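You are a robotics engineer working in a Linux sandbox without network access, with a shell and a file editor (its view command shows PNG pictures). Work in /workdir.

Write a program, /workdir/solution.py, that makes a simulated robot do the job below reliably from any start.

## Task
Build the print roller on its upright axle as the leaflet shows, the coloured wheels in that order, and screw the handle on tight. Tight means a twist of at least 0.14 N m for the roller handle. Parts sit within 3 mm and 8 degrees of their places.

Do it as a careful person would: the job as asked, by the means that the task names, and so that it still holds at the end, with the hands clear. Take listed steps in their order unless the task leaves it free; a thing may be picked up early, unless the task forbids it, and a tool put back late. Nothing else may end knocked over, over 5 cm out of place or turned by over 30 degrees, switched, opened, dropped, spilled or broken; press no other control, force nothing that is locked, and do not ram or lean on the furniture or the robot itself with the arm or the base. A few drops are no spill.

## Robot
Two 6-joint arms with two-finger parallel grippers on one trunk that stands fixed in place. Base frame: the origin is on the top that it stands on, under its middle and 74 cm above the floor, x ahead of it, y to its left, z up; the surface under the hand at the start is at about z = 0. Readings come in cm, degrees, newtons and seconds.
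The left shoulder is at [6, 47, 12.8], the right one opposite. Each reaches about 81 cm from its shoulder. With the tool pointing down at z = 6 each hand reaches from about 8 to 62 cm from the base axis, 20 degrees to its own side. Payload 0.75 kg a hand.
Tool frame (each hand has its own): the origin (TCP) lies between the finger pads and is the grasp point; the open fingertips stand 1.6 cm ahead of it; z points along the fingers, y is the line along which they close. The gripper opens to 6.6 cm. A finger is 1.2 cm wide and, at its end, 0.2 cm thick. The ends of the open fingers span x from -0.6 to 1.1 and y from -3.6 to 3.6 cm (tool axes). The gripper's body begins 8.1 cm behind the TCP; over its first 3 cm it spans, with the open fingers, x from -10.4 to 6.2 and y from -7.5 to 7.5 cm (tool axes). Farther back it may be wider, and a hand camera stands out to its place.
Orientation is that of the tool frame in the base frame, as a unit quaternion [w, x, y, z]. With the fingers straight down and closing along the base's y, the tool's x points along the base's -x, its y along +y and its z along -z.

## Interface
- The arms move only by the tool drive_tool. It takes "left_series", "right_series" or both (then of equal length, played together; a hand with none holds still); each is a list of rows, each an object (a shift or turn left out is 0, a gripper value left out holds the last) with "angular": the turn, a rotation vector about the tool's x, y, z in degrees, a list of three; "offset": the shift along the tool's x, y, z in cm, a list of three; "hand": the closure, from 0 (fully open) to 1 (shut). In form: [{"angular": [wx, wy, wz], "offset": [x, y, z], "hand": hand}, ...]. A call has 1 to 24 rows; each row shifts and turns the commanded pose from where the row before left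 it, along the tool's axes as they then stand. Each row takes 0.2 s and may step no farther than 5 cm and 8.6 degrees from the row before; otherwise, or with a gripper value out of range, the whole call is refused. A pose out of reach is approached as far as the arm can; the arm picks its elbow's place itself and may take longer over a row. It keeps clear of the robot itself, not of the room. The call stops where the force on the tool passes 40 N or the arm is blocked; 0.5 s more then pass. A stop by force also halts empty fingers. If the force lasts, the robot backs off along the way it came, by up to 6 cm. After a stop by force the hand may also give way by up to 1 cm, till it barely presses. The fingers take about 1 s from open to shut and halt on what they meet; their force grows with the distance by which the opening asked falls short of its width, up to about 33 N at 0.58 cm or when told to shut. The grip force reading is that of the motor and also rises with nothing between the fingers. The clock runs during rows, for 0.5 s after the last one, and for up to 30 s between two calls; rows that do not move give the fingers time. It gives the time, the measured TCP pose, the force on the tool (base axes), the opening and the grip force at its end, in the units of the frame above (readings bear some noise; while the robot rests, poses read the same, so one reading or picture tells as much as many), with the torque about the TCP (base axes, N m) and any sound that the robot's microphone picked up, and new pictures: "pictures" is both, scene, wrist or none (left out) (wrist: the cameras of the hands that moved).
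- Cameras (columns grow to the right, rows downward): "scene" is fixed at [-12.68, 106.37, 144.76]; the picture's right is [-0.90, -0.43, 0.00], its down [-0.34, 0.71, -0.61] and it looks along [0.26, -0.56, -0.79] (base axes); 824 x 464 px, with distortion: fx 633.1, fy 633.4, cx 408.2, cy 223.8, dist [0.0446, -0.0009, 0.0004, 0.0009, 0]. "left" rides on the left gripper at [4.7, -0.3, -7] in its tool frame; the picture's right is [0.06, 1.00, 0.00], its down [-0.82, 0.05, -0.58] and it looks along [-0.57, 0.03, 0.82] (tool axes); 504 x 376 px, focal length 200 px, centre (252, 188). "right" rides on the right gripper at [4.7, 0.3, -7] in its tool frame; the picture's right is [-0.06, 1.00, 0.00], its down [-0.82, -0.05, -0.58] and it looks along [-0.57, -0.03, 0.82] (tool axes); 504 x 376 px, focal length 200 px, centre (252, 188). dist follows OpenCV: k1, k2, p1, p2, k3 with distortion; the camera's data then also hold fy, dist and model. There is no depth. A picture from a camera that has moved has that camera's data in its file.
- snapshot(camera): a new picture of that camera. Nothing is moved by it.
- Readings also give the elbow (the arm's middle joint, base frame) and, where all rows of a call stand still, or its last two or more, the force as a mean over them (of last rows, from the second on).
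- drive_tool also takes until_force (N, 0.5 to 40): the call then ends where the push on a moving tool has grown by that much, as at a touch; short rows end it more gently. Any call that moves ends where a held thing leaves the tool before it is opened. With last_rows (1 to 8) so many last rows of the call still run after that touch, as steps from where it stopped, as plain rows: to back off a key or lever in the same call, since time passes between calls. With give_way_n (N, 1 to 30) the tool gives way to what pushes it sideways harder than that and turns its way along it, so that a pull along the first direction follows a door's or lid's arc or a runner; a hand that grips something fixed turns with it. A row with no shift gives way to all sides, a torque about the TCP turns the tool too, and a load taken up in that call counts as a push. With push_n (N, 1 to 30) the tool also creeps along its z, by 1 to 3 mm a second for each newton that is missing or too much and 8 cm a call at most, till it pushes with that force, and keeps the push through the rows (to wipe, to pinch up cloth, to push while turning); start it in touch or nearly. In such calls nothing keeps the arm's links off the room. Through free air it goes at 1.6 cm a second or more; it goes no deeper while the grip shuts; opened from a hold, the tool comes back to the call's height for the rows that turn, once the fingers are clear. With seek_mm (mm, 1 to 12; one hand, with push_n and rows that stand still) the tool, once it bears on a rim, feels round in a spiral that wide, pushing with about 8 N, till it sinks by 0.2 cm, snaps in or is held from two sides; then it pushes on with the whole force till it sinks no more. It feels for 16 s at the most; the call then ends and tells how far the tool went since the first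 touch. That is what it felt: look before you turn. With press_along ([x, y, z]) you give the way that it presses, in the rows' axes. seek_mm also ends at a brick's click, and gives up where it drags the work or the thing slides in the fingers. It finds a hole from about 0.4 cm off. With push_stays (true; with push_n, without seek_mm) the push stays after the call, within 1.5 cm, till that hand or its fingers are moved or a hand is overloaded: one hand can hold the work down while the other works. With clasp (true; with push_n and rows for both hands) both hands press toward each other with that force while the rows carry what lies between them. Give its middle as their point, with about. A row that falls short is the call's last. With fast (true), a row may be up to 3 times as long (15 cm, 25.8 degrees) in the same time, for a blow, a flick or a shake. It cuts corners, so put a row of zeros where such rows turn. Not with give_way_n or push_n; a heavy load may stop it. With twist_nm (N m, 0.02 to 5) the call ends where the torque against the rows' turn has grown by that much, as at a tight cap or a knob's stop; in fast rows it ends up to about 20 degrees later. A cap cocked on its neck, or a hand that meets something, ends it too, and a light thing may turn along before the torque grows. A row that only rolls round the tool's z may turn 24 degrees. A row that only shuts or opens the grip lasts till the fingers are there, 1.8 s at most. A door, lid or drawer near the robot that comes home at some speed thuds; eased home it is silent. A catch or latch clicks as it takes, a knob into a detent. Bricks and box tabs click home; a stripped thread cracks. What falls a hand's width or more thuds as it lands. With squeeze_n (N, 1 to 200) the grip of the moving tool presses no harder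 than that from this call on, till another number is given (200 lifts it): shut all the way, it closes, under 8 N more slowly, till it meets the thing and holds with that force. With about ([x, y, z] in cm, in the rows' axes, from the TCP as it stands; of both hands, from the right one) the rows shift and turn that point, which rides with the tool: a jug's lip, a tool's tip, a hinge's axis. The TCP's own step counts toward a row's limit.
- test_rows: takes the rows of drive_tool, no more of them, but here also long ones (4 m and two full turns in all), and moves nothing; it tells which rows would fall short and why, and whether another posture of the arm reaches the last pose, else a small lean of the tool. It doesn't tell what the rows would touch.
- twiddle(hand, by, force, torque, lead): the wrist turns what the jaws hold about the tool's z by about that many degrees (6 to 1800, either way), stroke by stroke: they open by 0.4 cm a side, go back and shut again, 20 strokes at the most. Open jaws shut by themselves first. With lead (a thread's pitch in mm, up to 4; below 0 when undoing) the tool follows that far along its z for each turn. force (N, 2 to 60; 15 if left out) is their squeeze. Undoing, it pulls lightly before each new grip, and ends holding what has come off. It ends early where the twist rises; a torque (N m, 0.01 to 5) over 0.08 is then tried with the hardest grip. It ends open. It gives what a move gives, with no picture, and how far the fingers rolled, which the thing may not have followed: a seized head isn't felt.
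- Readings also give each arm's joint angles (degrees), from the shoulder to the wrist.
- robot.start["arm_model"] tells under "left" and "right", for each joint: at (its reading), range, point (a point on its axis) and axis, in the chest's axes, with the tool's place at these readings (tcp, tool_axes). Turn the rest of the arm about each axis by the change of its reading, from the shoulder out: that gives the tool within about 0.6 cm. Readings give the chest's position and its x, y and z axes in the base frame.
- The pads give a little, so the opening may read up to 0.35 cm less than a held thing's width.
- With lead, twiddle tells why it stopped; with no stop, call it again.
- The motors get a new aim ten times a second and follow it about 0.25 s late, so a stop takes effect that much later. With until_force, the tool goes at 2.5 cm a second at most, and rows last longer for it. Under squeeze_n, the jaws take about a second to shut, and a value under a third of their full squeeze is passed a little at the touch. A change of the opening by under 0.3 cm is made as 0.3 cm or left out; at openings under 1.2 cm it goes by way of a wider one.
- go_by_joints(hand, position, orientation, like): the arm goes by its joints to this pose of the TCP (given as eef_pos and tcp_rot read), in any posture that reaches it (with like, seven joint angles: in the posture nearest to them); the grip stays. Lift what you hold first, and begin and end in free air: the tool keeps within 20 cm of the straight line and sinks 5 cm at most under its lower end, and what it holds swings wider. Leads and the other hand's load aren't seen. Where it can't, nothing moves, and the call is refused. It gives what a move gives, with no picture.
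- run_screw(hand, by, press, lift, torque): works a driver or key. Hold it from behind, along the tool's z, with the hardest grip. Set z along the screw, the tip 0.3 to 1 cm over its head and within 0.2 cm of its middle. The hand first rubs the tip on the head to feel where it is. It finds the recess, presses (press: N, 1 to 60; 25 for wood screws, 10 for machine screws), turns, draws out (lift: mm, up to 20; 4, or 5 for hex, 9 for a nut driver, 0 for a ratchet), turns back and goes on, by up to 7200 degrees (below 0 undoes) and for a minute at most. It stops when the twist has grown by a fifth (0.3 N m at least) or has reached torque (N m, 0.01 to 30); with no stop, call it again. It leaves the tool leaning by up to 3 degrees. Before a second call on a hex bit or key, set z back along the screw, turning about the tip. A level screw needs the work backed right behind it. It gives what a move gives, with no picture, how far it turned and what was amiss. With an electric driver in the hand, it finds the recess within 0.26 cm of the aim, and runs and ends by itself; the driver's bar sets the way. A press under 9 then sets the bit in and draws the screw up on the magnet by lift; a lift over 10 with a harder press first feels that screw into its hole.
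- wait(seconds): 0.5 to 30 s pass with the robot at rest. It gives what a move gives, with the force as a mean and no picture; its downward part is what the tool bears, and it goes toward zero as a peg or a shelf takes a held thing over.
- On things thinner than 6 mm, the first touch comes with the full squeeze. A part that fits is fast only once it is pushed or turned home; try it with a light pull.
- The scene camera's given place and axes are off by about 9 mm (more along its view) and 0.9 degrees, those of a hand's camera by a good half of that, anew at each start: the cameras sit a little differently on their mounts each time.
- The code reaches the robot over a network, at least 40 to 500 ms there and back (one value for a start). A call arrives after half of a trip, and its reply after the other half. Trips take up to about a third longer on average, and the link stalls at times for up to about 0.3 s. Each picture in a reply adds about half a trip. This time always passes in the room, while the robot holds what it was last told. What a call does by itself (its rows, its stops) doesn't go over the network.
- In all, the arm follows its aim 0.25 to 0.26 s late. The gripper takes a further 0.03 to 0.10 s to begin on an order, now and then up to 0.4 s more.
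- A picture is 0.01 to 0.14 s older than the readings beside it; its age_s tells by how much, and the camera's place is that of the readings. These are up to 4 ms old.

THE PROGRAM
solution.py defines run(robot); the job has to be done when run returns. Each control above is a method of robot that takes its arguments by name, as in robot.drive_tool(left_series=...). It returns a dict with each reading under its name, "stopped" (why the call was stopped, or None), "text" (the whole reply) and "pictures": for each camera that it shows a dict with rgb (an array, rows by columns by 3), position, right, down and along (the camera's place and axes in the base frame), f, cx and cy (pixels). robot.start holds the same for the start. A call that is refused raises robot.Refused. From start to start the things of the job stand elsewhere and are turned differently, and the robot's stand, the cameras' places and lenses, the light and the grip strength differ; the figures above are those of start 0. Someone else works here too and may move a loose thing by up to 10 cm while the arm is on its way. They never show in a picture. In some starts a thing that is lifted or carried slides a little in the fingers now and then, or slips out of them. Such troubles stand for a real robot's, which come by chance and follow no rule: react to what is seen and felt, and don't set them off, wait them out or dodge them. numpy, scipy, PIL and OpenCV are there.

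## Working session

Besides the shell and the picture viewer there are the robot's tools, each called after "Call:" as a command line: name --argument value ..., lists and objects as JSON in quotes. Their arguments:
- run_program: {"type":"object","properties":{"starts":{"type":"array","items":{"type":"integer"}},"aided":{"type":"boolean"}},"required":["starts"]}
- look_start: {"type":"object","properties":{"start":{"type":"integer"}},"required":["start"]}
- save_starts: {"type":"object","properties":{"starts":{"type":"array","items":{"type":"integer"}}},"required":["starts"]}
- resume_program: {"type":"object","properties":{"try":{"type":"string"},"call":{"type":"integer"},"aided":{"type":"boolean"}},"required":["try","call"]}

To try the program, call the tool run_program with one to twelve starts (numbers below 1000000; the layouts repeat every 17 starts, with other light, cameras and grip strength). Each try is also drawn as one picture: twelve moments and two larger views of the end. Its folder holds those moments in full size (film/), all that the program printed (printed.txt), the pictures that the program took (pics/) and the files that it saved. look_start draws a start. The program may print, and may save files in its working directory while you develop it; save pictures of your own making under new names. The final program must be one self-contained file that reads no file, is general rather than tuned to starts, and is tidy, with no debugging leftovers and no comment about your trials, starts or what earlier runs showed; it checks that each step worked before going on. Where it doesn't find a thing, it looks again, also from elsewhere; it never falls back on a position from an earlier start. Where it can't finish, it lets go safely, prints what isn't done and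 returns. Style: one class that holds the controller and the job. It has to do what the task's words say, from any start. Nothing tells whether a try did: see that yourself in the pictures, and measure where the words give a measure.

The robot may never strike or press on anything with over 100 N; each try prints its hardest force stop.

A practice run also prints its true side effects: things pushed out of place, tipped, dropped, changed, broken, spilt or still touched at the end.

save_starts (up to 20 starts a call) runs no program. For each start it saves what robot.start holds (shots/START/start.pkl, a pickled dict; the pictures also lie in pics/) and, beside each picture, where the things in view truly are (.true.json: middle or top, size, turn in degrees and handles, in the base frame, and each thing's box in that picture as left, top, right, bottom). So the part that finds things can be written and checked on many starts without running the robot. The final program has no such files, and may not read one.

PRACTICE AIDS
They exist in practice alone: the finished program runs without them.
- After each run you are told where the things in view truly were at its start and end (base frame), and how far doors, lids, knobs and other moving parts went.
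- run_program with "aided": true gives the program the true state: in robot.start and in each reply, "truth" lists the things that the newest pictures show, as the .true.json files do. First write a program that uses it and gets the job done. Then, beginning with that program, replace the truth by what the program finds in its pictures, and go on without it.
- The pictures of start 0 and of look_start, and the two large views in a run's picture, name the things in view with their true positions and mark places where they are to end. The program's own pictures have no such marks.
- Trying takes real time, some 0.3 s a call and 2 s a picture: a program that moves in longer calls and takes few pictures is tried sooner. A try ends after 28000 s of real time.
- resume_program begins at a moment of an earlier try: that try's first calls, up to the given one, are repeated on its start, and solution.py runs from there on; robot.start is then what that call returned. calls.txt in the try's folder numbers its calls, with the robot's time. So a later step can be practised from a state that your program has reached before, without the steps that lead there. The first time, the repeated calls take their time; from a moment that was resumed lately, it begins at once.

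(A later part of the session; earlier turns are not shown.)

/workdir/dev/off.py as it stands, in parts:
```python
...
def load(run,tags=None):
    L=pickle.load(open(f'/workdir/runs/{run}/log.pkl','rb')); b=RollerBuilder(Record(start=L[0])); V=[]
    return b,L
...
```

```bash
cd /workdir && sed -n 800,1160p solution.py
```

```text
        """Whether a fit is good enough to believe in a part that was expected there."""
        return fit.edges > 0.43 and fit.colour > 0.5 and fit.shown > 0.4

    def fit_held(self, view, kind, pose):
        """Fits a part that may have slid, rolled and swung between the finger pads from this pose."""
        pads = self.tool(view.hand, view.joints) @ shift(FINGER_X, 0, TIP_Z / 2)
        rolls, slides = ((0, 30), (-2, 0, 2)) if kind == "handle" else ((0,), (0,))
        guesses = [pads @ turn("y", swing) @ np.linalg.inv(pads) @ pose @ turn("z", roll) @ shift(z=slide)
                   for swing, roll, slide in product(range(-80, 81, 20), rolls, slides)]
        fits = [self.fit([view], kind, guess, (0, 7, 0, 0.6, 0, 0.6), axes=pads) for guess in guesses]
        fits = [self.fit([view], kind, fit.pose, (2, 2, 10, 0.1, 0.1, 0.1), 600)
                for fit in sorted(fits, key=lambda fit: fit.score)[-3:]]
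        return max(fits, key=lambda fit: fit.score)

    def squared(self, view, kind, pose):
        """A part's pose, with a disc turned to the way the edges of its hole run where these show clearly."""
        eye = (np.linalg.inv(pose) @ self.camera(view))[:3, 3]
        if kind == "handle" or abs(eye[2]) < 0.3 * np.linalg.norm(eye):
            return pose
        x, y = np.meshgrid(*[np.linspace(-1.2, 1.2, 49)] * 2)
        face = np.dstack([x, y, np.full_like(x, np.copysign(SIZES[kind][1] / 2, eye[2]))])
        plan = self.sample(view.rgb, self.project(view, place(pose, face)))
        slopes = (cv2.Sobel(plan, -1, 1, 0) + 1j * cv2.Sobel(plan, -1, 0, 1))[abs(np.hypot(x, y) - 0.9) < 0.3]
        grain = np.sum(abs(slopes) * np.exp(4j * np.angle(slopes)))
        return pose @ turn("z", np.angle(grain, deg=True) / 4) if abs(grain) > 0.35 * abs(slopes).sum() else pose

    def sight(self, view, part):
        """Notes a resting part in one view, if that shows it well."""
        fit = self.fit_resting([view], part.kind, part.pose, 0.25)
        if self.convincing(fit) and fit.shown > 0.8:
            self.note(view, part, fit.pose)

    def calibrate_roughly(self, views):
        """A first calibration on the fingertips and on the colour patches of the parts that cannot be mixed up."""
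        for _ in range(2):
            self.sightings = []
            for hand in HANDS:
                self.note_fingertips([view for view in views if view.hand == hand])
            self.calibrate()
        for view in views:
            self.mask_fingers(view)
        for kind in (*WHEELS, "handle"):
            for group in self.clusters(views, kind, 8.0)[:1]:
                mark = Record(pose=shift(*np.median([middle for _, middle in group], axis=0)))
                for view, middle in group:
                    self.note(view, mark, shift(*middle))
        self.calibrate(1.5)
        self.sightings = [sighting for sighting in self.sightings if not sighting.thing]

    def showing(self, views, points):
        """The views that show these points, the nearest first."""
        shown = [view for view in views if self.sample(view.free, self.project(view, points)).mean() > 170]
        return sorted(shown, key=lambda view: np.linalg.norm(self.camera(view)[:3, 3] - np.mean(points, axis=0)))

    def find_axle(self, views):
        """The axle, found as the tall brown socket that all views agree on, or None."""
        grid = np.array(list(product(range(5, 60), range(-45, 46), (1.5, 3.0, 6.3, 7.2)))).reshape(-1, 4, 3)
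        pixels = [self.project(view, grid) for view in views]
        free = [self.sample(view.free, uv) / 255 for view, uv in zip(views, pixels)]
        brown = [self.sample(view.masks["end disc"], uv) / 255 for view, uv in zip(views, pixels)]
        column = grid[np.argmax(np.multiply(free, brown).sum(axis=(0, 2)) / (np.sum(free, axis=(0, 2)) + 8))]
        showing = self.showing(views, column)[:5]
        if len(showing) > 1:
            fit = self.fit(showing, "socket", shift(*column[0, :2]), (0, 0, 0, 1.2, 1.2, 0))
            if fit.edges > 0.35 and fit.colour > 0.35:
                return Record(pose=fit.pose)
        return None

    def find_leaflet(self, views):
        """The leaflet's place and the order of the wheels on it, or None."""
        fit = self.fit(views, "leaflet", shift(55) @ turn("z", -90), (0, 0, 15, 25, 12, 0), 4000)
        board = fit.pose @ turn("x", 90 - LEAFLET_LEAN)
        showing = self.showing(views, place(board, [(x, y, 0) for x in (-20, 0, 20) for y in (1, 15)]))
        if showing:
            fit = self.fit(showing, "leaflet", fit.pose, (0, 0, 2, 1.5, 1, 0))
            board = fit.pose @ turn("x", 90 - LEAFLET_LEAN)
        patch = np.array(list(product(np.linspace(-1.8, 1.8, 7), np.linspace(-0.8, 0.8, 4), [0])))
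        votes = np.zeros((4, 4))
        for (panel, spot), view in product(enumerate(WHEEL_PANELS), views):
            pixels = self.project(view, place(board, patch + (*spot, 0)))
            near = np.linalg.norm(self.sample(view.tones, pixels)[:, None, :2] - PRINTED_COLOURS, axis=2) < 0.22
            votes[panel] += np.mean(near & (self.sample(view.free, pixels) > 0)[:, None], axis=0)
        order = list(max(permutations(range(4)), key=lambda order: votes[range(4), order].sum()))
        if fit.colour < 0.4 or list(votes.argmax(axis=1)) != order or votes.max(axis=1).min() < 0.3:
            return None
        return Record(pose=fit.pose, wheels=[WHEELS[number] for number in order])

    # ---- Looking round ----

    def tour(self, hand, stations):
        """Views from those of the stations that the hand can get to."""
        views = []
        for station in stations:
            self.park(HANDS[hand == "left"])
            path = self.route(hand, station, OPENING)
            if path is not None:
                views.append(self.travel(hand, path, OPENING))
        return views

    def look_round(self):
        """Views of the whole table from both hands, each time from somewhat other places."""
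        offset = LOOKOUT_OFFSETS[self.rounds % len(LOOKOUT_OFFSETS)]
        self.rounds += 1
        return [view for hand in HANDS
                for view in self.tour(hand, [self.station(hand, *np.add(spot, offset)) for spot in LOOKOUTS])]

    def look_at(self, point, yaws, pitches, distance):
        """A list with one view of a point, in one of these directions and rather in an early one; or an empty list."""
        tools = np.array([downward(point, yaw, pitch) for yaw, pitch in product(yaws, pitches)])
        tools = tools @ shift(*-distance * CAMERA_AXIS)
        costs = np.array([self.strain(hand, tools, OPENING, self.posts()) + 0.2 * self.arms[hand].parked
                          for hand in HANDS]) + np.linspace(0, 1, len(tools))
        for number, index in self.cheapest(costs, 4):
            views = self.tour(HANDS[number], [tools[index]])
            if views:
                return views
        return []

    @staticmethod
    def cheapest(costs, count):
        """The places of the lowest finite costs in a table."""
        order = np.argsort(costs, axis=None)[:count]
        return [np.unravel_index(index, costs.shape) for index in order if np.isfinite(costs.flat[index])]

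    def survey(self):
        """Finds the axle, the leaflet and the parts, and calibrates the arms on them."""
        views = []
        for _ in LOOKOUT_OFFSETS:
            views += self.look_round()
            self.calibrate_roughly(views)
            self.leaflet = self.find_leaflet(views)
            self.parts = [part for kind, count in STOCK.items() for part in self.find(views, kind)[:count]]
            for part in self.parts:
                for view in vars(part).pop("views")[:9]:
                    self.sight(view, part)
            self.calibrate()
            axle = self.find_axle(views)
            if axle and self.leaflet and len(self.parts) == sum(STOCK.values()):
                break
        if not axle or not self.leaflet:
            raise Stuck("the axle or the leaflet cannot be found")
        self.axle = axle

    def axle_lookout(self, hand, swing):
        """A pose from which the hand's camera looks at the tip of the axle, swung round it by some degrees."""
        yaw, pitches = heading(self.axle.pose[:2, 3] - SHOULDER[hand][:2]) + swing, np.arange(0, -50, -6)
        tools = np.array([downward(self.axle.pose[:3, 3] + (0, 0, 22), yaw, pitch) for pitch in pitches]) @ shift(1.0)
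        costs = self.strain(hand, tools, OPENING, self.posts()) + abs(pitches + 15) / 60
        return [tools[index] for index in self.cheapest(costs, 1)]

    def measure_axle(self):
        """Measures the place of the axle's tip and the turn of its square from close by."""
        views, swings = [], np.array([-35, 0, 35]) + self.random.uniform(-8, 8)
        for hand in reversed(HANDS):
            views += self.tour(hand, [tool for swing in swings for tool in self.axle_lookout(hand, swing)])
        fit = self.fit(views, "shaft", self.axle.pose, (0, 0, 30, 0.2, 0.2, 0), 1000) if len(views) > 1 else None
        if not fit or fit.edges < 0.36:
            raise Trouble("the tip of the axle could not be made out")
        self.axle.pose = fit.pose
        for view in views:  # the two hands may still disagree on the place by several millimetres
            own = [other for other in views if other.hand == view.hand]
            rough = self.fit(own, "shaft", fit.pose, (0, 0, 0, 0.4, 0.4, 0), 1500)
            seen = self.fit([view], "shaft", rough.pose, (0, 0, 0, 0.08, 0.08, 0))
            if seen.edges > 0.4:
                self.note(view, self.axle, seen.pose, (0, 0, CHAMFER_TOP))
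        self.calibrate()
        self.axle.pose = self.fit(views, "shaft", self.axle.pose, (0, 0, 4, 0.02, 0.02, 0)).pose

    def stack_top(self):
        return FLANGE_TOP + sum(SIZES[kind][1] for kind in self.stack)

    def loose(self, kind):
        return [part for part in self.parts if part.kind == kind]

    def forget(self, part):
        self.parts = [other for other in self.parts if other is not part]
        self.last_seen[part.kind] = part.pose[:3, 3]

    def update_parts(self, views):
        """Takes in the loose parts that these views show at new places."""
        for kind, count in STOCK.items():
            count -= self.stack.count(kind)
            for part in self.find(views, kind)[:count] if count else ():
                known = sorted(self.loose(kind), key=lambda other: apart(other.pose, part.pose))
                gap = apart(known[0].pose, part.pose) if known else np.inf
                if len(known) == count and 2.5 < gap < 12:
                    self.forget(known[0])
                if len(self.loose(kind)) < count and gap > 2.5:
                    self.parts.append(Record(kind=kind, pose=part.pose))

    def locate(self, kind):
        """Looks until all loose parts of a kind are known: first where one was last seen, then over the whole table."""
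        count, views = STOCK[kind] - self.stack.count(kind), []
        for yaw in (45, -75, 165) if kind in self.last_seen else ():
            if len(self.loose(kind)) < count:
                point = self.last_seen[kind] * (1, 1, 0)
                views += self.look_at(point, yaw + np.array([0, 25, -25, 50, -50]), (5, -10), 22)
                self.update_parts(views)
        if len(self.loose(kind)) < count:
            self.update_parts(self.look_round())
        if len(self.loose(kind)) < count:
            raise Trouble(f"a {kind} cannot be found")

    def confirm(self, view, part):
        """The pose of a part in a close view; if it is not where it was, takes in what the view shows instead."""
        fit = self.fit_resting([view], part.kind, part.pose, 0.4)
        if not self.plausible(fit) or apart(fit.pose, part.pose) > 0.8:
            self.forget(part)
            self.update_parts([view])
            raise Trouble(f"the {part.kind} is not where it was")
        return fit.pose

    def find_bore(self, part):
        """Looks at an end of the loose handle, if one can be seen, and turns its frame so that the bore is at -z."""
        height = SIZES["handle"][1]
        for end in (-1, 1, -1):
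            if not upright(part.pose):
                yaws = heading(-end * part.pose[:, 2]) + np.array([0, 15, -15, 30, -30])
                views = self.look_at(place(part.pose, (0, 0, end * height / 2)), yaws, (-20, -8), 8)
            else:
                views = self.look_at(part.pose[:3, 3] + (0, 0, height / 2), range(-90, 270, 30), (0, -12), 6)
            for view in views:
                pose = self.confirm(view, part)
                facing = np.sign((np.linalg.inv(pose) @ self.camera(view))[2, 3])
                middle, ring = (self.sample(view.rgb, self.project(view, place(pose, spots[:, :3]))).mean()
                                for spots in (arc(0.15, facing * height / 2, 8), arc(0.8, facing * height / 2, 16)))
                if not 0.7 < middle / ring < 0.88:
                    bore = facing if middle / ring < 0.8 else -facing
                    part.pose = pose @ turn("y", 0 if bore < 0 else 180)
                    return

    # ---- Choosing grips ----

    @staticmethod
    def opening_for(kind):
        return min(OPENING, max(2 * SIZES[kind][0], SIZES[kind][1]) + 1.7)

    @staticmethod
    def grips_on(kind, pose):
        """Ways to hold a part that rests like this, as its poses in the tool frame."""
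        half, middle = SIZES[kind][1] / 2, pose[:3, 3]
        if kind != "handle" and upright(pose):
            yaws = heading(pose[:, 0]) + np.arange(0, 360, 10)
            ways = product([middle], yaws, (-49, -40, -31, -22, -13, -4, 18, 32))
        elif kind != "handle":  # on its edge
            ways = product([middle], heading(pose[:, 2]) + np.array([0, 180, 12, 192, -12, 168]), (-34, -20, -6))
        elif not upright(pose):  # by its sides, or else by its ends
            half, yaws = HANDLE_FLATS / 2, heading(pose[:, 2]) + np.array([0, 180])
            ways = [*product([place(pose, (0, 0, 0.6))], yaws, (-52, -47, -38, -24, -10, 5, 20, 32, 36, 40)),
                    *product([middle], yaws + 90, range(-50, 31, 16))]
        elif pose[2, 2] < 0:
            ways = product([middle], heading(pose[:, 0]) + np.arange(0, 360, 60), (-52, 43))
        else:
            return shift(z=TIP_Z - HANDLE_OVERLAP + half) @ turn("x", 180) @ turn("z", np.arange(0, 360, 60))
        tools = []
        for point, yaw, pitch in ways:
            tilt = np.radians(abs(pitch))
            tip = half / 4.5 - 0.04 + (TIP_NEAR - FINGER_X) * np.sin(tilt)  # just above the table
            pad = max(half, tip + 0.25)
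            depth = min(1.0, (pad - tip) / np.cos(tilt))
            tools.append(downward(point + (0, 0, pad - half), yaw, pitch) @ shift(-FINGER_X, 0, depth - TIP_Z))
        return np.linalg.inv(tools) @ pose

    @staticmethod
    def endwise(grips):
        """Whether the fingers close along the part's axis."""
        return abs(grips[..., 1, 2]) > 0.7

    @staticmethod
    def stance(grips):
        """The pitch that the tool has when the part it holds is upright."""
        return np.degrees(np.arctan2(grips[..., 0, 2], -grips[..., 2, 2]))

    def axle_hand(self):
        return min(HANDS, key=lambda hand: np.linalg.norm(self.axle.pose[:3, 3] - SHOULDER[hand]))

    def descent_costs(self, hand, kind, tools, posts):
        """The cost of coming down to these tool poses."""
        return np.max([self.strain(hand, shift(z=z) @ tools, self.opening_for(kind), posts)
                       for z in (0, APPROACH / 2, APPROACH)], axis=0)

    def mounting_costs(self, hand, kind, grips):
        """The turns that a part may have on the axle, and the cost of putting it there for each turn and grip."""
        turns = np.arange(0, 360, 30 if kind == "handle" else 90)
        seats = self.axle.pose @ turn("z", turns)[:, None] @ np.linalg.inv(grips)
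        levels = STUD_TOP + (0.9 if kind == "handle" else 2.0), max(self.stack_top(), 9.5)
        costs = np.max([self.strain(hand, shift(z=level + SIZES[kind][1] / 2) @ seats, self.opening_for(kind),
                                    self.posts(self.axle)) for level in levels], axis=0)
        if kind != "handle":
            return turns, np.where(self.stance(grips) < 10, costs + (self.stance(grips) / 45) ** 2, np.inf)
        twist = self.joints_for(hand, shift(z=STUD_TOP) @ seats)[..., 5]
        straight = (grips[:, 2, 2] < -0.995) & (abs(grips[:, 0, 3]) < 0.35) & (grips[:, 2, 3] < 2.8)
        return turns, np.where(straight & (hand == self.axle_hand()), costs / 3 + abs(twist / 120 + 1), np.inf)

    def prospects(self, hand, kind, grips):
        """The cost of what is left to do with each grip: the mounting itself, or setting the part down first."""
        stance = self.stance(grips)
        relay = np.where((stance > -60) & (stance < 45), RELAY_COST + (stance / 90) ** 2, 2.5 * RELAY_COST)
        relay[self.endwise(grips)] = 3.5 * RELAY_COST
        return np.minimum(self.mounting_costs(hand, kind, grips)[1].min(axis=0), relay)

    def repeats(self, hand, tools):
        """How often the hand has already gone for each of these poses, or for one much like it."""
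        tried = np.reshape(self.arms[hand].tried, (-1, 4, 4))
        return (abs(tools[..., None, :, :] - tried) < (0.22, 0.22, 0.22, 1.0)).all(axis=(-2, -1)).sum(axis=-1)

    # ---- Taking and setting down ----

    def take(self, kind):
        """Picks up a part of this kind with the hand and the grip that promise best; gives the hand."""
        self.locate(kind)
        parts = self.loose(kind)
        perched = [part for part in parts if part.pose[2, 3] > FLANGE_TOP]
        parts, ignored = perched or parts, [self.axle] * bool(perched)
        self.unchecked = kind if perched else None
        if kind == "handle":
            self.find_bore(parts[0])
        grips = self.grips_on(kind, parts[0].pose)
        tools = np.array([part.pose for part in parts])[:, None] @ np.linalg.inv(grips)
        costs = np.array([[self.descent_costs(hand, kind, tools[number], self.posts(part, *ignored))
                           for number, part in enumerate(parts)] + self.prospects(hand, kind, grips) for hand in HANDS])
        for _ in range(12):
            for side, number, index in self.cheapest(costs + [self.repeats(hand, tools) for hand in HANDS], 1):
                hand, tool = HANDS[side], tools[number, index]
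                self.arms[hand].tried.append(tool)
                self.park(HANDS[1 - side])
                path = self.route(hand, shift(z=APPROACH) @ tool, OPENING, then=[tool])
                if path is not None:
                    self.pick(hand, parts[number], grips[index], path)
                    return hand
        self.forget(parts[0])
        raise Trouble(f"there is no way to take the {kind}")

    def pick(self, hand, part, grip, path):
        """Comes down on a part, looking twice that it is still there, then grips and lifts it."""
        arm, to_tool = self.arms[hand], np.linalg.inv(grip)
        view = self.travel(hand, path, self.opening_for(part.kind))
        pose = self.confirm(view, part)
        if apart(pose, part.pose) < 0.3:
            self.note(view, part, pose)
            self.calibrate()
        else:
            part.pose = pose
        hover = top_of(part.kind, pose) + 0.7 - place(pose @ to_tool, (FINGER_X, 0, TIP_Z))[2]
        view = self.glide(hand, shift(z=hover) @ pose @ to_tool, look=True)
        pose = self.confirm(view, part)
        # The arm may hang higher or lower than it reads, so the part's height is taken from the picture as well.
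        pose = self.fit([view], part.kind, pose, (0, 0, 3, 0.25, 0.25, 0.2), 600, shift(*pose[:3, 3])).pose
        tool = pose @ to_tool
        self.glide(hand, shift(z=0.1) @ tool, 0.5, free=False)
        if self.miss(hand, tool)[2] > 0.7:
            self.forget(part)
            raise Trouble(f"the fingers met something over the {part.kind}")
        self.settle(hand, tool, 0.16, tries=4)
        if np.linalg.norm(self.miss(hand, tool)) > 0.5:
            raise Trouble(f"the fingers do not come to rest at the {part.kind}")
        self.forget(part)
        self.grip(hand, 0)
        grip = np.linalg.inv(self.tool(hand)) @ self.squared(view, part.kind, pose)
        arm.load = Record(kind=part.kind, grip=grip, sure=True)
        arm.load.grip[1, 3] = 0
```

```bash
cd /workdir && sed -n 1160,1520p solution.py
```

```text
        arm.load.grip[1, 3] = 0
        if part.kind != "handle" and arm.load.grip[2, 2] > 0:  # either face of a disc may be its top
            arm.load.grip = arm.load.grip @ turn("x", 180)
        if not self.holding(hand):
            raise Trouble(f"the fingers missed the {part.kind}")
        self.unchecked = None
        self.measure_load(self.glide(hand, shift(z=APPROACH) @ tool, look=True))

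    def holding(self, hand):
        """Whether the fingers stand as far apart as their load is wide."""
        load = self.arms[hand].load
        width = SIZES[load.kind][1] if self.endwise(load.grip) else 2 * SIZES[load.kind][0]
        return -0.9 < self.arms[hand].opening - width < 0.4

    def measure_load(self, view):
        """Measures how the part lies in the fingers."""
        load, tool = self.arms[view.hand].load, self.tool(view.hand, view.joints)
        if not self.holding(view.hand):
            raise Trouble(f"the {load.kind} has left the fingers")
        before = tool @ load.grip
        view.unhidden = np.full_like(view.free, 255)  # the fingers hide nothing that lies between them
        play = (1, 1, 2.5, 0.1, 0.1, 0.1)
        fit = self.fit([view], load.kind, before, play, 600)
        if not alike(before, fit.pose):
            fit = self.fit([view], load.kind, fit.pose, play, 600)
        load.sure = self.plausible(fit)
        step = step_between(before, fit.pose)
        steady = np.linalg.norm(step[:2]) < 1.4 and np.linalg.norm(step[3:]) < 0.09
        if not load.sure or (fit.edges < 0.6 and not steady):
            swung = self.fit_held(view, load.kind, before)
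            if swung.score > fit.score + 0.07:
                fit, load.sure = swung, self.convincing(swung)
        if load.sure:
            load.grip = np.linalg.inv(tool) @ self.squared(view, load.kind, fit.pose)

    def check_load(self, view):
        """Makes sure that the part lies in the fingers about as before."""
        load = self.arms[view.hand].load
        before = load.grip
        self.measure_load(view)
        if not alike(before, load.grip):
            raise Trouble(f"the {load.kind} has moved in the fingers")

    def let_go(self, hand):
        arm = self.arms[hand]
        load, arm.load = arm.load, None
        self.last_seen[load.kind] = self.tool(hand)[:3, 3]
        self.unchecked = load.kind if apart(self.tool(hand), self.axle.pose) < 6 else None
        self.grip(hand, self.opening_for(load.kind))

    def rest_options(self, hand, lean):
        """Free places for the held part, the best first: its pose at rest, and the tool's with the part leaning so."""
        load, posts = self.arms[hand].load, self.posts()
        radius, height = SIZES[load.kind]
        rise = shift(z=max(radius, height / 2) * np.sin(np.radians(abs(lean))))
        to_tool = np.linalg.inv(load.grip) @ shift(*load.grip[:3, 3]) @ turn("y", lean) @ shift(*-load.grip[:3, 3])
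        spots = place(self.axle.pose, np.vstack([arc(ring, 0, ring)[:, :3] for ring in (12, 16, 20, 24)]))
        spots = spots[(spots[:, 0] > 12) & (self.room_at(spots, posts) > 5.5)]
        places = (shift(*spots.T)[:, None] @ turn("z", np.arange(0, 360, 30))).reshape(-1, 4, 4)
        options = []
        for rest in self.rest_poses(load.kind)[:2 if load.kind == "handle" else 1]:
            poses, grips = places @ rest, self.grips_on(load.kind, rest)
            prospects = np.array([self.prospects(other, load.kind, grips) for other in HANDS])
            later = np.min([self.descent_costs(HANDS[side], load.kind, poses @ np.linalg.inv(grips[index]), posts)
                            + prospects[side, index] for side, index in self.cheapest(prospects, 24)], axis=0)
            spins = np.arange(0, 360, 60) if self.endwise(load.grip) else np.array([0, 180]) - heading(load.grip[1])
            for spin in [0] if upright(rest) else spins:
                tools = rise @ poses @ turn("z", spin) @ to_tool
                costs = self.descent_costs(hand, load.kind, tools, posts) + later
                options += [(costs[index], poses[index], tools[index]) for index in self.cheapest(costs, 8)]
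        return [option[1:] for option in sorted(options, key=lambda option: option[0])]

    def set_down(self, hand):
        """Puts the held part on a free spot, resting in the way from which it is best taken again."""
        arm, load = self.arms[hand], self.arms[hand].load
        if not load.sure:  # take it to hang straight from the fingertips
            load.grip = shift(FINGER_X, 0, 1.0 + SIZES[load.kind][1] / 3) @ turn("x", 180)
        for pose, tool in (option for lean in (0, -30, 30, -55, 55) for option in self.rest_options(hand, lean)):
            path = self.route(hand, shift(z=APPROACH) @ tool, arm.opening, then=[tool])
            if path is not None:
                break
        else:
            raise Trouble(f"there is no place to set the {load.kind} down")
        self.check_load(self.travel(hand, path))
        self.check_load(self.glide(hand, shift(z=1.0) @ tool, look=True))
        self.glide(hand, shift(z=-0.25) @ tool, 0.3, free=False)
        self.parts.append(Record(kind=load.kind, pose=pose))
        self.let_go(hand)
        self.glide(hand, shift(z=APPROACH) @ tool)

    def fetch(self, kind):
        """Gets a part into a hand, held so that it can go on the axle; gives the hand."""
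        for _ in range(5):
            hand = next((hand for hand in HANDS if self.arms[hand].load), None) or self.take(kind)
            load = self.arms[hand].load
            turns, costs = self.mounting_costs(hand, kind, load.grip[None])
            if load.sure and costs.min() < RELAY_COST + 1:
                load.turn, load.aside, load.drag = turns[np.argmin(costs)], (0, 0), 0.0
                return hand
            self.set_down(hand)
        raise Trouble(f"the {kind} cannot be brought to the axle")

    # ---- Putting parts on the axle ----

    def seat(self, load, level, twist=0.0):
        """The tool pose that holds a part on the axle with its underside at this level."""
        middle = shift(*load.aside, level + SIZES[load.kind][1] / 2) @ turn("z", load.turn + twist)
        return self.axle.pose @ middle @ np.linalg.inv(load.grip)

    def lower(self, hand, level, twist=0.0, pace=0.25):
        """Takes the held part along the axle toward a level; gives the level that its underside gets to."""
        load = self.arms[hand].load
        self.glide(hand, self.seat(load, level, twist), pace, free=False)
        return (self.tool(hand) @ load.grip)[2, 3] - SIZES[load.kind][1] / 2

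    def line_up(self, hand):
        """Holds the part just over the stud, notes how far friction keeps the arm short, and checks the grip."""
        load, level = self.arms[hand].load, STUD_TOP + 0.5
        load.drag = np.clip(self.lower(hand, level, pace=0.5) - level - 0.15, load.drag, 0.8)
        self.settle(hand, self.seat(load, level), 0.12, load.grip[:3, 3])
        self.check_load(self.look(hand))
        if not load.sure:
            raise Trouble(f"the {load.kind} cannot be made out in the fingers")

    def put_over_stud(self, hand):
        """Brings the held part down over the stud; where it bears on the tip, tries again a little aside."""
        load = self.arms[hand].load
        *goals, lowest = (self.seat(load, STUD_TOP + height) for height in (2.0, 1.4, 0.9))
        goal = next((goal for goal in goals if self.joint_margin(hand, self.joints_for(hand, goal)) > 0), lowest)
        path = self.route(hand, goal, self.arms[hand].opening)
        if path is None:
            self.set_down(hand)
            raise Trouble(f"there is no clear way to the axle for the {load.kind}")
        self.check_load(self.travel(hand, path))
        self.centred = False
        step, depths = (0.13, (0.5, 0.95)) if load.kind == "handle" else (0.3, (0.95,))
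        for load.aside in np.r_[[(0, 0)], arc(step, 0, 6)[:, :2], arc(2 * step, 0, 11)[:, :2]]:
            self.line_up(hand)
            if all(self.lower(hand, STUD_TOP - depth - load.drag) < STUD_TOP - 0.45 * depth for depth in depths):
                return
            self.lower(hand, STUD_TOP + 0.8)
        self.set_down(hand)
        raise Trouble(f"the {load.kind} does not go over the stud")

    def thread(self, hand):
        """Slides the held disc down the square shaft, turning it to and fro where it catches, and lets go."""
        load = self.arms[hand].load
        self.put_over_stud(hand)
        self.settle(hand, self.seat(load, THREAD_START - 0.25), 0.12, load.grip[:3, 3], 2)
        for twist in (0, 5, -5, 11, -11, 18, -18):
            if self.lower(hand, SHAFT_TOP - 1.0 - load.drag, twist) < max(SHAFT_TOP - 0.45, self.stack_top() + 0.15):
                break
        else:
            raise Trouble(f"the {load.kind} does not slide on the shaft")
        stud = place(np.linalg.inv(self.seat(load, 0)) @ self.axle.pose, (0, 0, STUD_TOP))
        lowest = max(self.stack_top() + 0.1, (stud[2] - BODY_Z - 0.6) / self.seat(load, 0)[2, 2])
        try:
            if lowest < SHAFT_TOP - 1.0:
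                self.lower(hand, lowest, twist, 0.6)
        finally:
            self.let_go(hand)
        return self.glide(hand, self.seat(load, STUD_TOP + 2.0, twist), look=True)

    def find_on_axle(self, kind):
        """Looks from above and from the side for a part anywhere on the free end of the axle; its pose or None."""
        half, lowest = SIZES[kind][1] / 2, self.stack_top()
        middle = self.axle.pose[:3, 3] + (0, 0, (lowest + STUD_TOP) / 2 + half)
        views = [view for pitches in ((0, -8), (-22, -14))
                 for view in self.look_at(middle, self.random.permutation(range(0, 360, 20)), pitches, 9)]
        if not views:
            raise Trouble("the axle cannot be looked at")
        for seen in [views] + [[view] for view in views if len(views) > 1]:
            fits = [self.fit(seen, kind, self.axle.pose @ shift(z=level + half), (2, 2, 20, 0.1, 0.1, 0.3))
                    for level in np.arange(lowest, STUD_TOP, 0.6)]
            fit = max(fits, key=lambda fit: fit.score)
            if self.plausible(fit):
                return fit.pose
        return None

    def caught(self, kind, pose):
        """Whether a disc on the axle bears on the top of the shaft instead of the stack."""
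        return pose[2, 3] - SIZES[kind][1] / 2 > max(SHAFT_TOP - 0.7, self.stack_top() + 0.38)

    def dropped_in_place(self, kind):
        """Whether a disc that left the fingers at the axle lies on the stack; one caught higher up counts as loose."""
        pose = self.find_on_axle(kind)
        self.parts = [part for part in self.parts if part.pose[2, 3] < FLANGE_TOP]
        if pose is not None and self.caught(kind, pose):
            self.parts.append(Record(kind=kind, pose=pose))
            return False
        return pose is not None

    def add_disc(self, kind):
        """Puts a disc on the stack, and looks that it lies there."""
        if not (self.unchecked and self.dropped_in_place(kind)):
            view = self.thread(self.fetch(kind))
            seat = self.axle.pose @ shift(z=self.stack_top() + SIZES[kind][1] / 2)
            fit = self.fit([view], kind, seat, (0, 0, 0, 0.08, 0.08, 0.25))
            if not self.plausible(fit) or self.caught(kind, fit.pose):
                raise Trouble(f"the {kind} is not seen on the stack")
        self.unchecked = None
        self.stack.append(kind)

    # ---- The handle ----

    def along_axle(self, height, twist):
        """The tool pose on the axle's line at which the nearer arm's wrist has this twist."""
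        tool = downward((*self.axle.pose[:2, 3], height), 0)
        return tool @ turn("z", twist - self.joints_for(self.axle_hand(), tool)[5])

    def centre_on_stud(self):
        """Measures the stud anew from two opposite sides, as the axle has some play in its socket."""
        views = self.tour(self.axle_hand(), [self.along_axle(STUD_TOP + 3.5, twist) for twist in (70, -110)])
        if not views:
            raise Trouble("the stud cannot be looked at")
        rise = shift(z=self.stack_top() - SIZES["end disc"][1] / 2)
        disc = self.fit(views, "end disc", self.axle.pose @ rise, (0, 0, 3, 0.15, 0.15, 0.15))
        if not self.plausible(disc):
            raise Trouble("the top of the stack could not be made out")
        stud = self.fit(views, "stud", disc.pose @ np.linalg.inv(rise), (0, 0, 0, 0.06, 0.06, 0.1))
        self.axle = Record(pose=shift(*(stud.pose - self.axle.pose)[:2, 3]) @ self.axle.pose)
        for view in views:
            self.note(view, self.axle, self.axle.pose, (0, 0, STUD_TOP))
        self.centred = True

    def start_handle(self):
        """Sets the handle on the stud and gives it a first turn under light pressure."""
        hand = self.fetch("handle")
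        self.put_over_stud(hand)
        try:
            self.roll(hand, min(240, 140 - self.arms[hand].joints[5]), twist_nm=SNUG)
        finally:
            self.let_go(hand)
            self.stack.append("handle")

    def add_handle(self):
        """Screws the handle on until the wrist feels it tight."""
        if self.unchecked and "handle" not in self.stack and self.find_on_axle("handle") is not None:
            self.stack.append("handle")
        if "handle" not in self.stack:
            if not self.centred and not any(arm.load for arm in self.arms.values()):
                self.centre_on_stud()
            self.start_handle()
        hand = self.axle_hand()
        self.park(HANDS[hand == "left"])
        for _ in range(9):
            self.grip_handle(hand)
            reply = self.roll(hand, 240, twist_nm=SNUG)
            tight = reply["stopped"] and self.tighten(hand)
            self.grip(hand, 5.5)
            if tight:
                break
        else:
            raise Trouble("the handle does not get tight")
        self.roll(hand, -self.arms[hand].joints[5])
        pose = self.see_handle(self.look(hand))
        if pose[2, 3] - SIZES["handle"][1] / 2 > THREAD_END + 0.45:
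            raise Stuck("the handle is tight before it is down")

    def see_handle(self, view):
        """The pose of the handle on the stud in a view from along the axle."""
        middle = self.axle.pose @ shift(z=THREAD_END + SIZES["handle"][1] / 2)
        fit = self.fit([view], "handle", middle, (0, 0, 25, 0.08, 0.08, 0.3), 600)
        self.unchecked = None
        if not self.plausible(fit):
            self.stack.remove("handle")
            raise Trouble("the handle is not on the stud")
        return fit.pose

    def grip_handle(self, hand):
        """Turns the open hand back round the handle on the stud, and shuts it on a pair of flats."""
        arm = self.arms[hand]
        tool = self.along_axle(THREAD_START + SIZES["handle"][1] - HANDLE_OVERLAP + TIP_Z - 0.3, -120)
        path = self.route(hand, tool, 5.5)
        if path is None:
            raise Trouble("there is no clear way to the handle")
        pose = self.see_handle(self.travel(hand, path, 5.5))
        tool = tool @ turn("z", wrap(heading(tool[:, 0]) - heading(pose[:, 0]), 60))
        self.glide(hand, tool)
        self.settle(hand, tool, 0.15, tries=2)
        self.grip(hand, 0)
        if abs(arm.opening - HANDLE_FLATS) > 0.4:
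            raise Trouble("the fingers missed the handle")
        self.drive(hand, [{"offset": [0, 0, 0.2]}])
        arm.aim = arm.aim @ shift(z=0.2)

    def tighten(self, hand):
        """Turns on in small steps from a first resistance; gives whether the twist has become that of tight."""
        for _ in range(min(20, int((JOINT_HIGH[5] - self.arms[hand].joints[5]) / 2))):
            twist = self.roll(hand, 2)[f"{hand}_wrist_torque"][2]
            if twist > TIGHT:
                self.roll(hand, -3)
                return True
        return False

    # ---- The job ----

    def recover(self):
        """After a mishap: opens the hands that hold nothing, and lifts them clear of everything."""
        for hand, arm in self.arms.items():
            if arm.parked:
                continue
            self.drive(hand, [{}] * 6)
            if arm.load and not self.holding(hand):
                self.let_go(hand)
            if not arm.load and arm.opening < 4.5:
                self.grip(hand, 4.7)
            lifted = shift(z=np.arange(16.0)) @ self.tool(hand)
            joints, posts = self.joints_for(hand, lifted), np.r_[self.posts(), [(0, 0, 200, 3.0)]]
            room = np.minimum(1.5, self.clearance(hand, joints, arm.opening, posts, arm.load))
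            lift = np.argmax(np.where(self.joint_margin(hand, joints) > -3, room, -np.inf))
            if lift:
                self.glide(hand, lifted[lift], 0.6, free=False)

    def persist(self, step, *arguments):
        """Repeats a step until it works."""
        for attempt in range(14):
            try:
                if attempt:
                    self.recover()
                return step(*arguments)
            except (Trouble, self.robot.Refused) as trouble:
                reason = str(trouble)
        raise Stuck(reason)

    def withdraw(self):
        """Sets down what a hand still holds, and parks both arms."""
        self.recover()
        for hand, arm in sorted(self.arms.items(), key=lambda item: item[1].parked):
            if arm.load:
                self.set_down(hand)
            self.park(hand)

    def build(self):
        try:
            self.persist(self.survey)
            self.persist(self.measure_axle)
            for wheel in self.leaflet.wheels:
                self.persist(self.add_disc, wheel)
                self.persist(self.add_disc, "end disc" if wheel == self.leaflet.wheels[-1] else "spacer")
            self.persist(self.add_handle)
            print("The roller is built and its handle is tight.")
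        except Stuck as reason:
            missing = ", ".join((Counter(STOCK) - Counter(self.stack)).elements()) or "none"
            print(f"Not finished, as {reason}. Parts not on the axle: {missing}. The handle is not screwed home.")
        try:
            self.persist(self.withdraw)
        except Stuck as reason:
            print(f"The arms are not parked, as {reason}.")


def run(robot):
    RollerBuilder(robot).build()
```

```bash
cd /workdir && for d in runs/036_*; do echo "$d pics $(ls $d/pics/*.png | wc -l) snapshots $(grep -c snapshot $d/calls.txt)"; done; ls runs/036_start500/pics | head -8; cat runs/036_start500/pics/$(ls runs/036_start500/pics | grep json | sed -n 20p); cat dev/mont.py
```

```text
runs/036_start500 pics 104 snapshots 16
runs/036_start501 pics 97 snapshots 10
runs/036_start502 pics 96 snapshots 15
runs/036_start503 pics 94 snapshots 10
runs/036_start504 pics 101 snapshots 10
runs/036_start505 pics 91 snapshots 10
runs/036_start506 pics 114 snapshots 11
runs/036_start507 pics 92 snapshots 10
runs/036_start508 pics 97 snapshots 15
runs/036_start509 pics 91 snapshots 10
runs/036_start510 pics 97 snapshots 10
runs/036_start511 pics 97 snapshots 10
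000_left.json
000_left.png
000_right.json
000_right.png
000_scene.json
000_scene.png
004_left.json
004_left.png
{"position": [31.14, 20.85, 27.82], "right": [0.9948, 0.0656, -0.0774], "down": [0.1014, -0.6581, 0.746], "along": [-0.002, -0.75, -0.6614], "f": 199.6, "cx": 252.0, "cy": 188.0, "age_s": 0.031}import sys
from PIL import Image, ImageDraw
def mont(files,out,cols=3,scale=1,rot=True):
    ims=[]
    for f in files:
        im=Image.open(f).convert('RGB')
        if rot and 'scene' not in f: im=im.rotate(180)
        im=im.resize((int(im.width*scale),int(im.height*scale)),Image.LANCZOS)
        ImageDraw.Draw(im).text((3,3),f.split('/')[-1],fill=(255,255,0))
        ims.append(im)
    w=max(i.width for i in ims);h=max(i.height for i in ims)
    M=Image.new('RGB',(w*cols,h*((len(ims)+cols-1)//cols)))
    for i,im in enumerate(ims): M.paste(im,((i%cols)*w,(i//cols)*h))
    M.save(out)
if __name__=='__main__':
    mont(sys.argv[4:],sys.argv[1],int(sys.argv[2]),float(sys.argv[3]))
```

```bash
cd /workdir && for s in 500 506 504; do python dev/mont.py /tmp/m$s.png 10 0.39 $(ls runs/036_start$s/pics/*.png | tail -n +24); done; python - <<'E'
import json,glob,os
for d in sorted(glob.glob('/workdir/runs/036_*')):
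    out=[]
    for f in sorted(glob.glob(d+'/pics/*.json'))[3:]:
        p=json.load(open(f))['position']
        out.append(os.path.basename(f)[4].upper() if p[2]<13.5 else '.')
    print(d[-3:],''.join(out))
E
```

```text
500 ....................L.....L.......L.....L.....L.....L.....L....RRR............R.R.RR.................
501 .....................R.....L.....L.....L.....RR....L.....L....RRR.....RRRRRRRRRR.R............
502 ....................RRR....L.....L.....L.....L.....L.....L....RRR.....R.R.RR.................
503 .....................L.....L.....L......L.....R.....L......R....RRR.....RRRR..R............
504 ....................R.....R.....R....LLL....R....LLL...RRR....R..R.R......RRRRRR.RRR.R............
505 .....................RR....R....LLL...RRR....R....LLL....R.....R......R.R.RR............
506 ....................RRR....L.....L......L....LLL...RRR....L......RRR.....R.L...L.LLL....L..L..L.LL.............
507 .....................R.....L....RRR....L....RRR.....L.....R.....R......R.R.RR............
508 ....................RRR....L......L.....L.....R.....L.....L.....L......R.R.RR.................
509 ....................RRR....L.....L.....L....LLL....L.....L.....L......R.R.RR............
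510 .....................L.....L.....L.....L....RRR....L.....L.....RR.....R.R.RR.....L............
511 ....................RRR....L.....L.....L....LLL....L.....L....RRR.....R.R..RR.R.RR............
```

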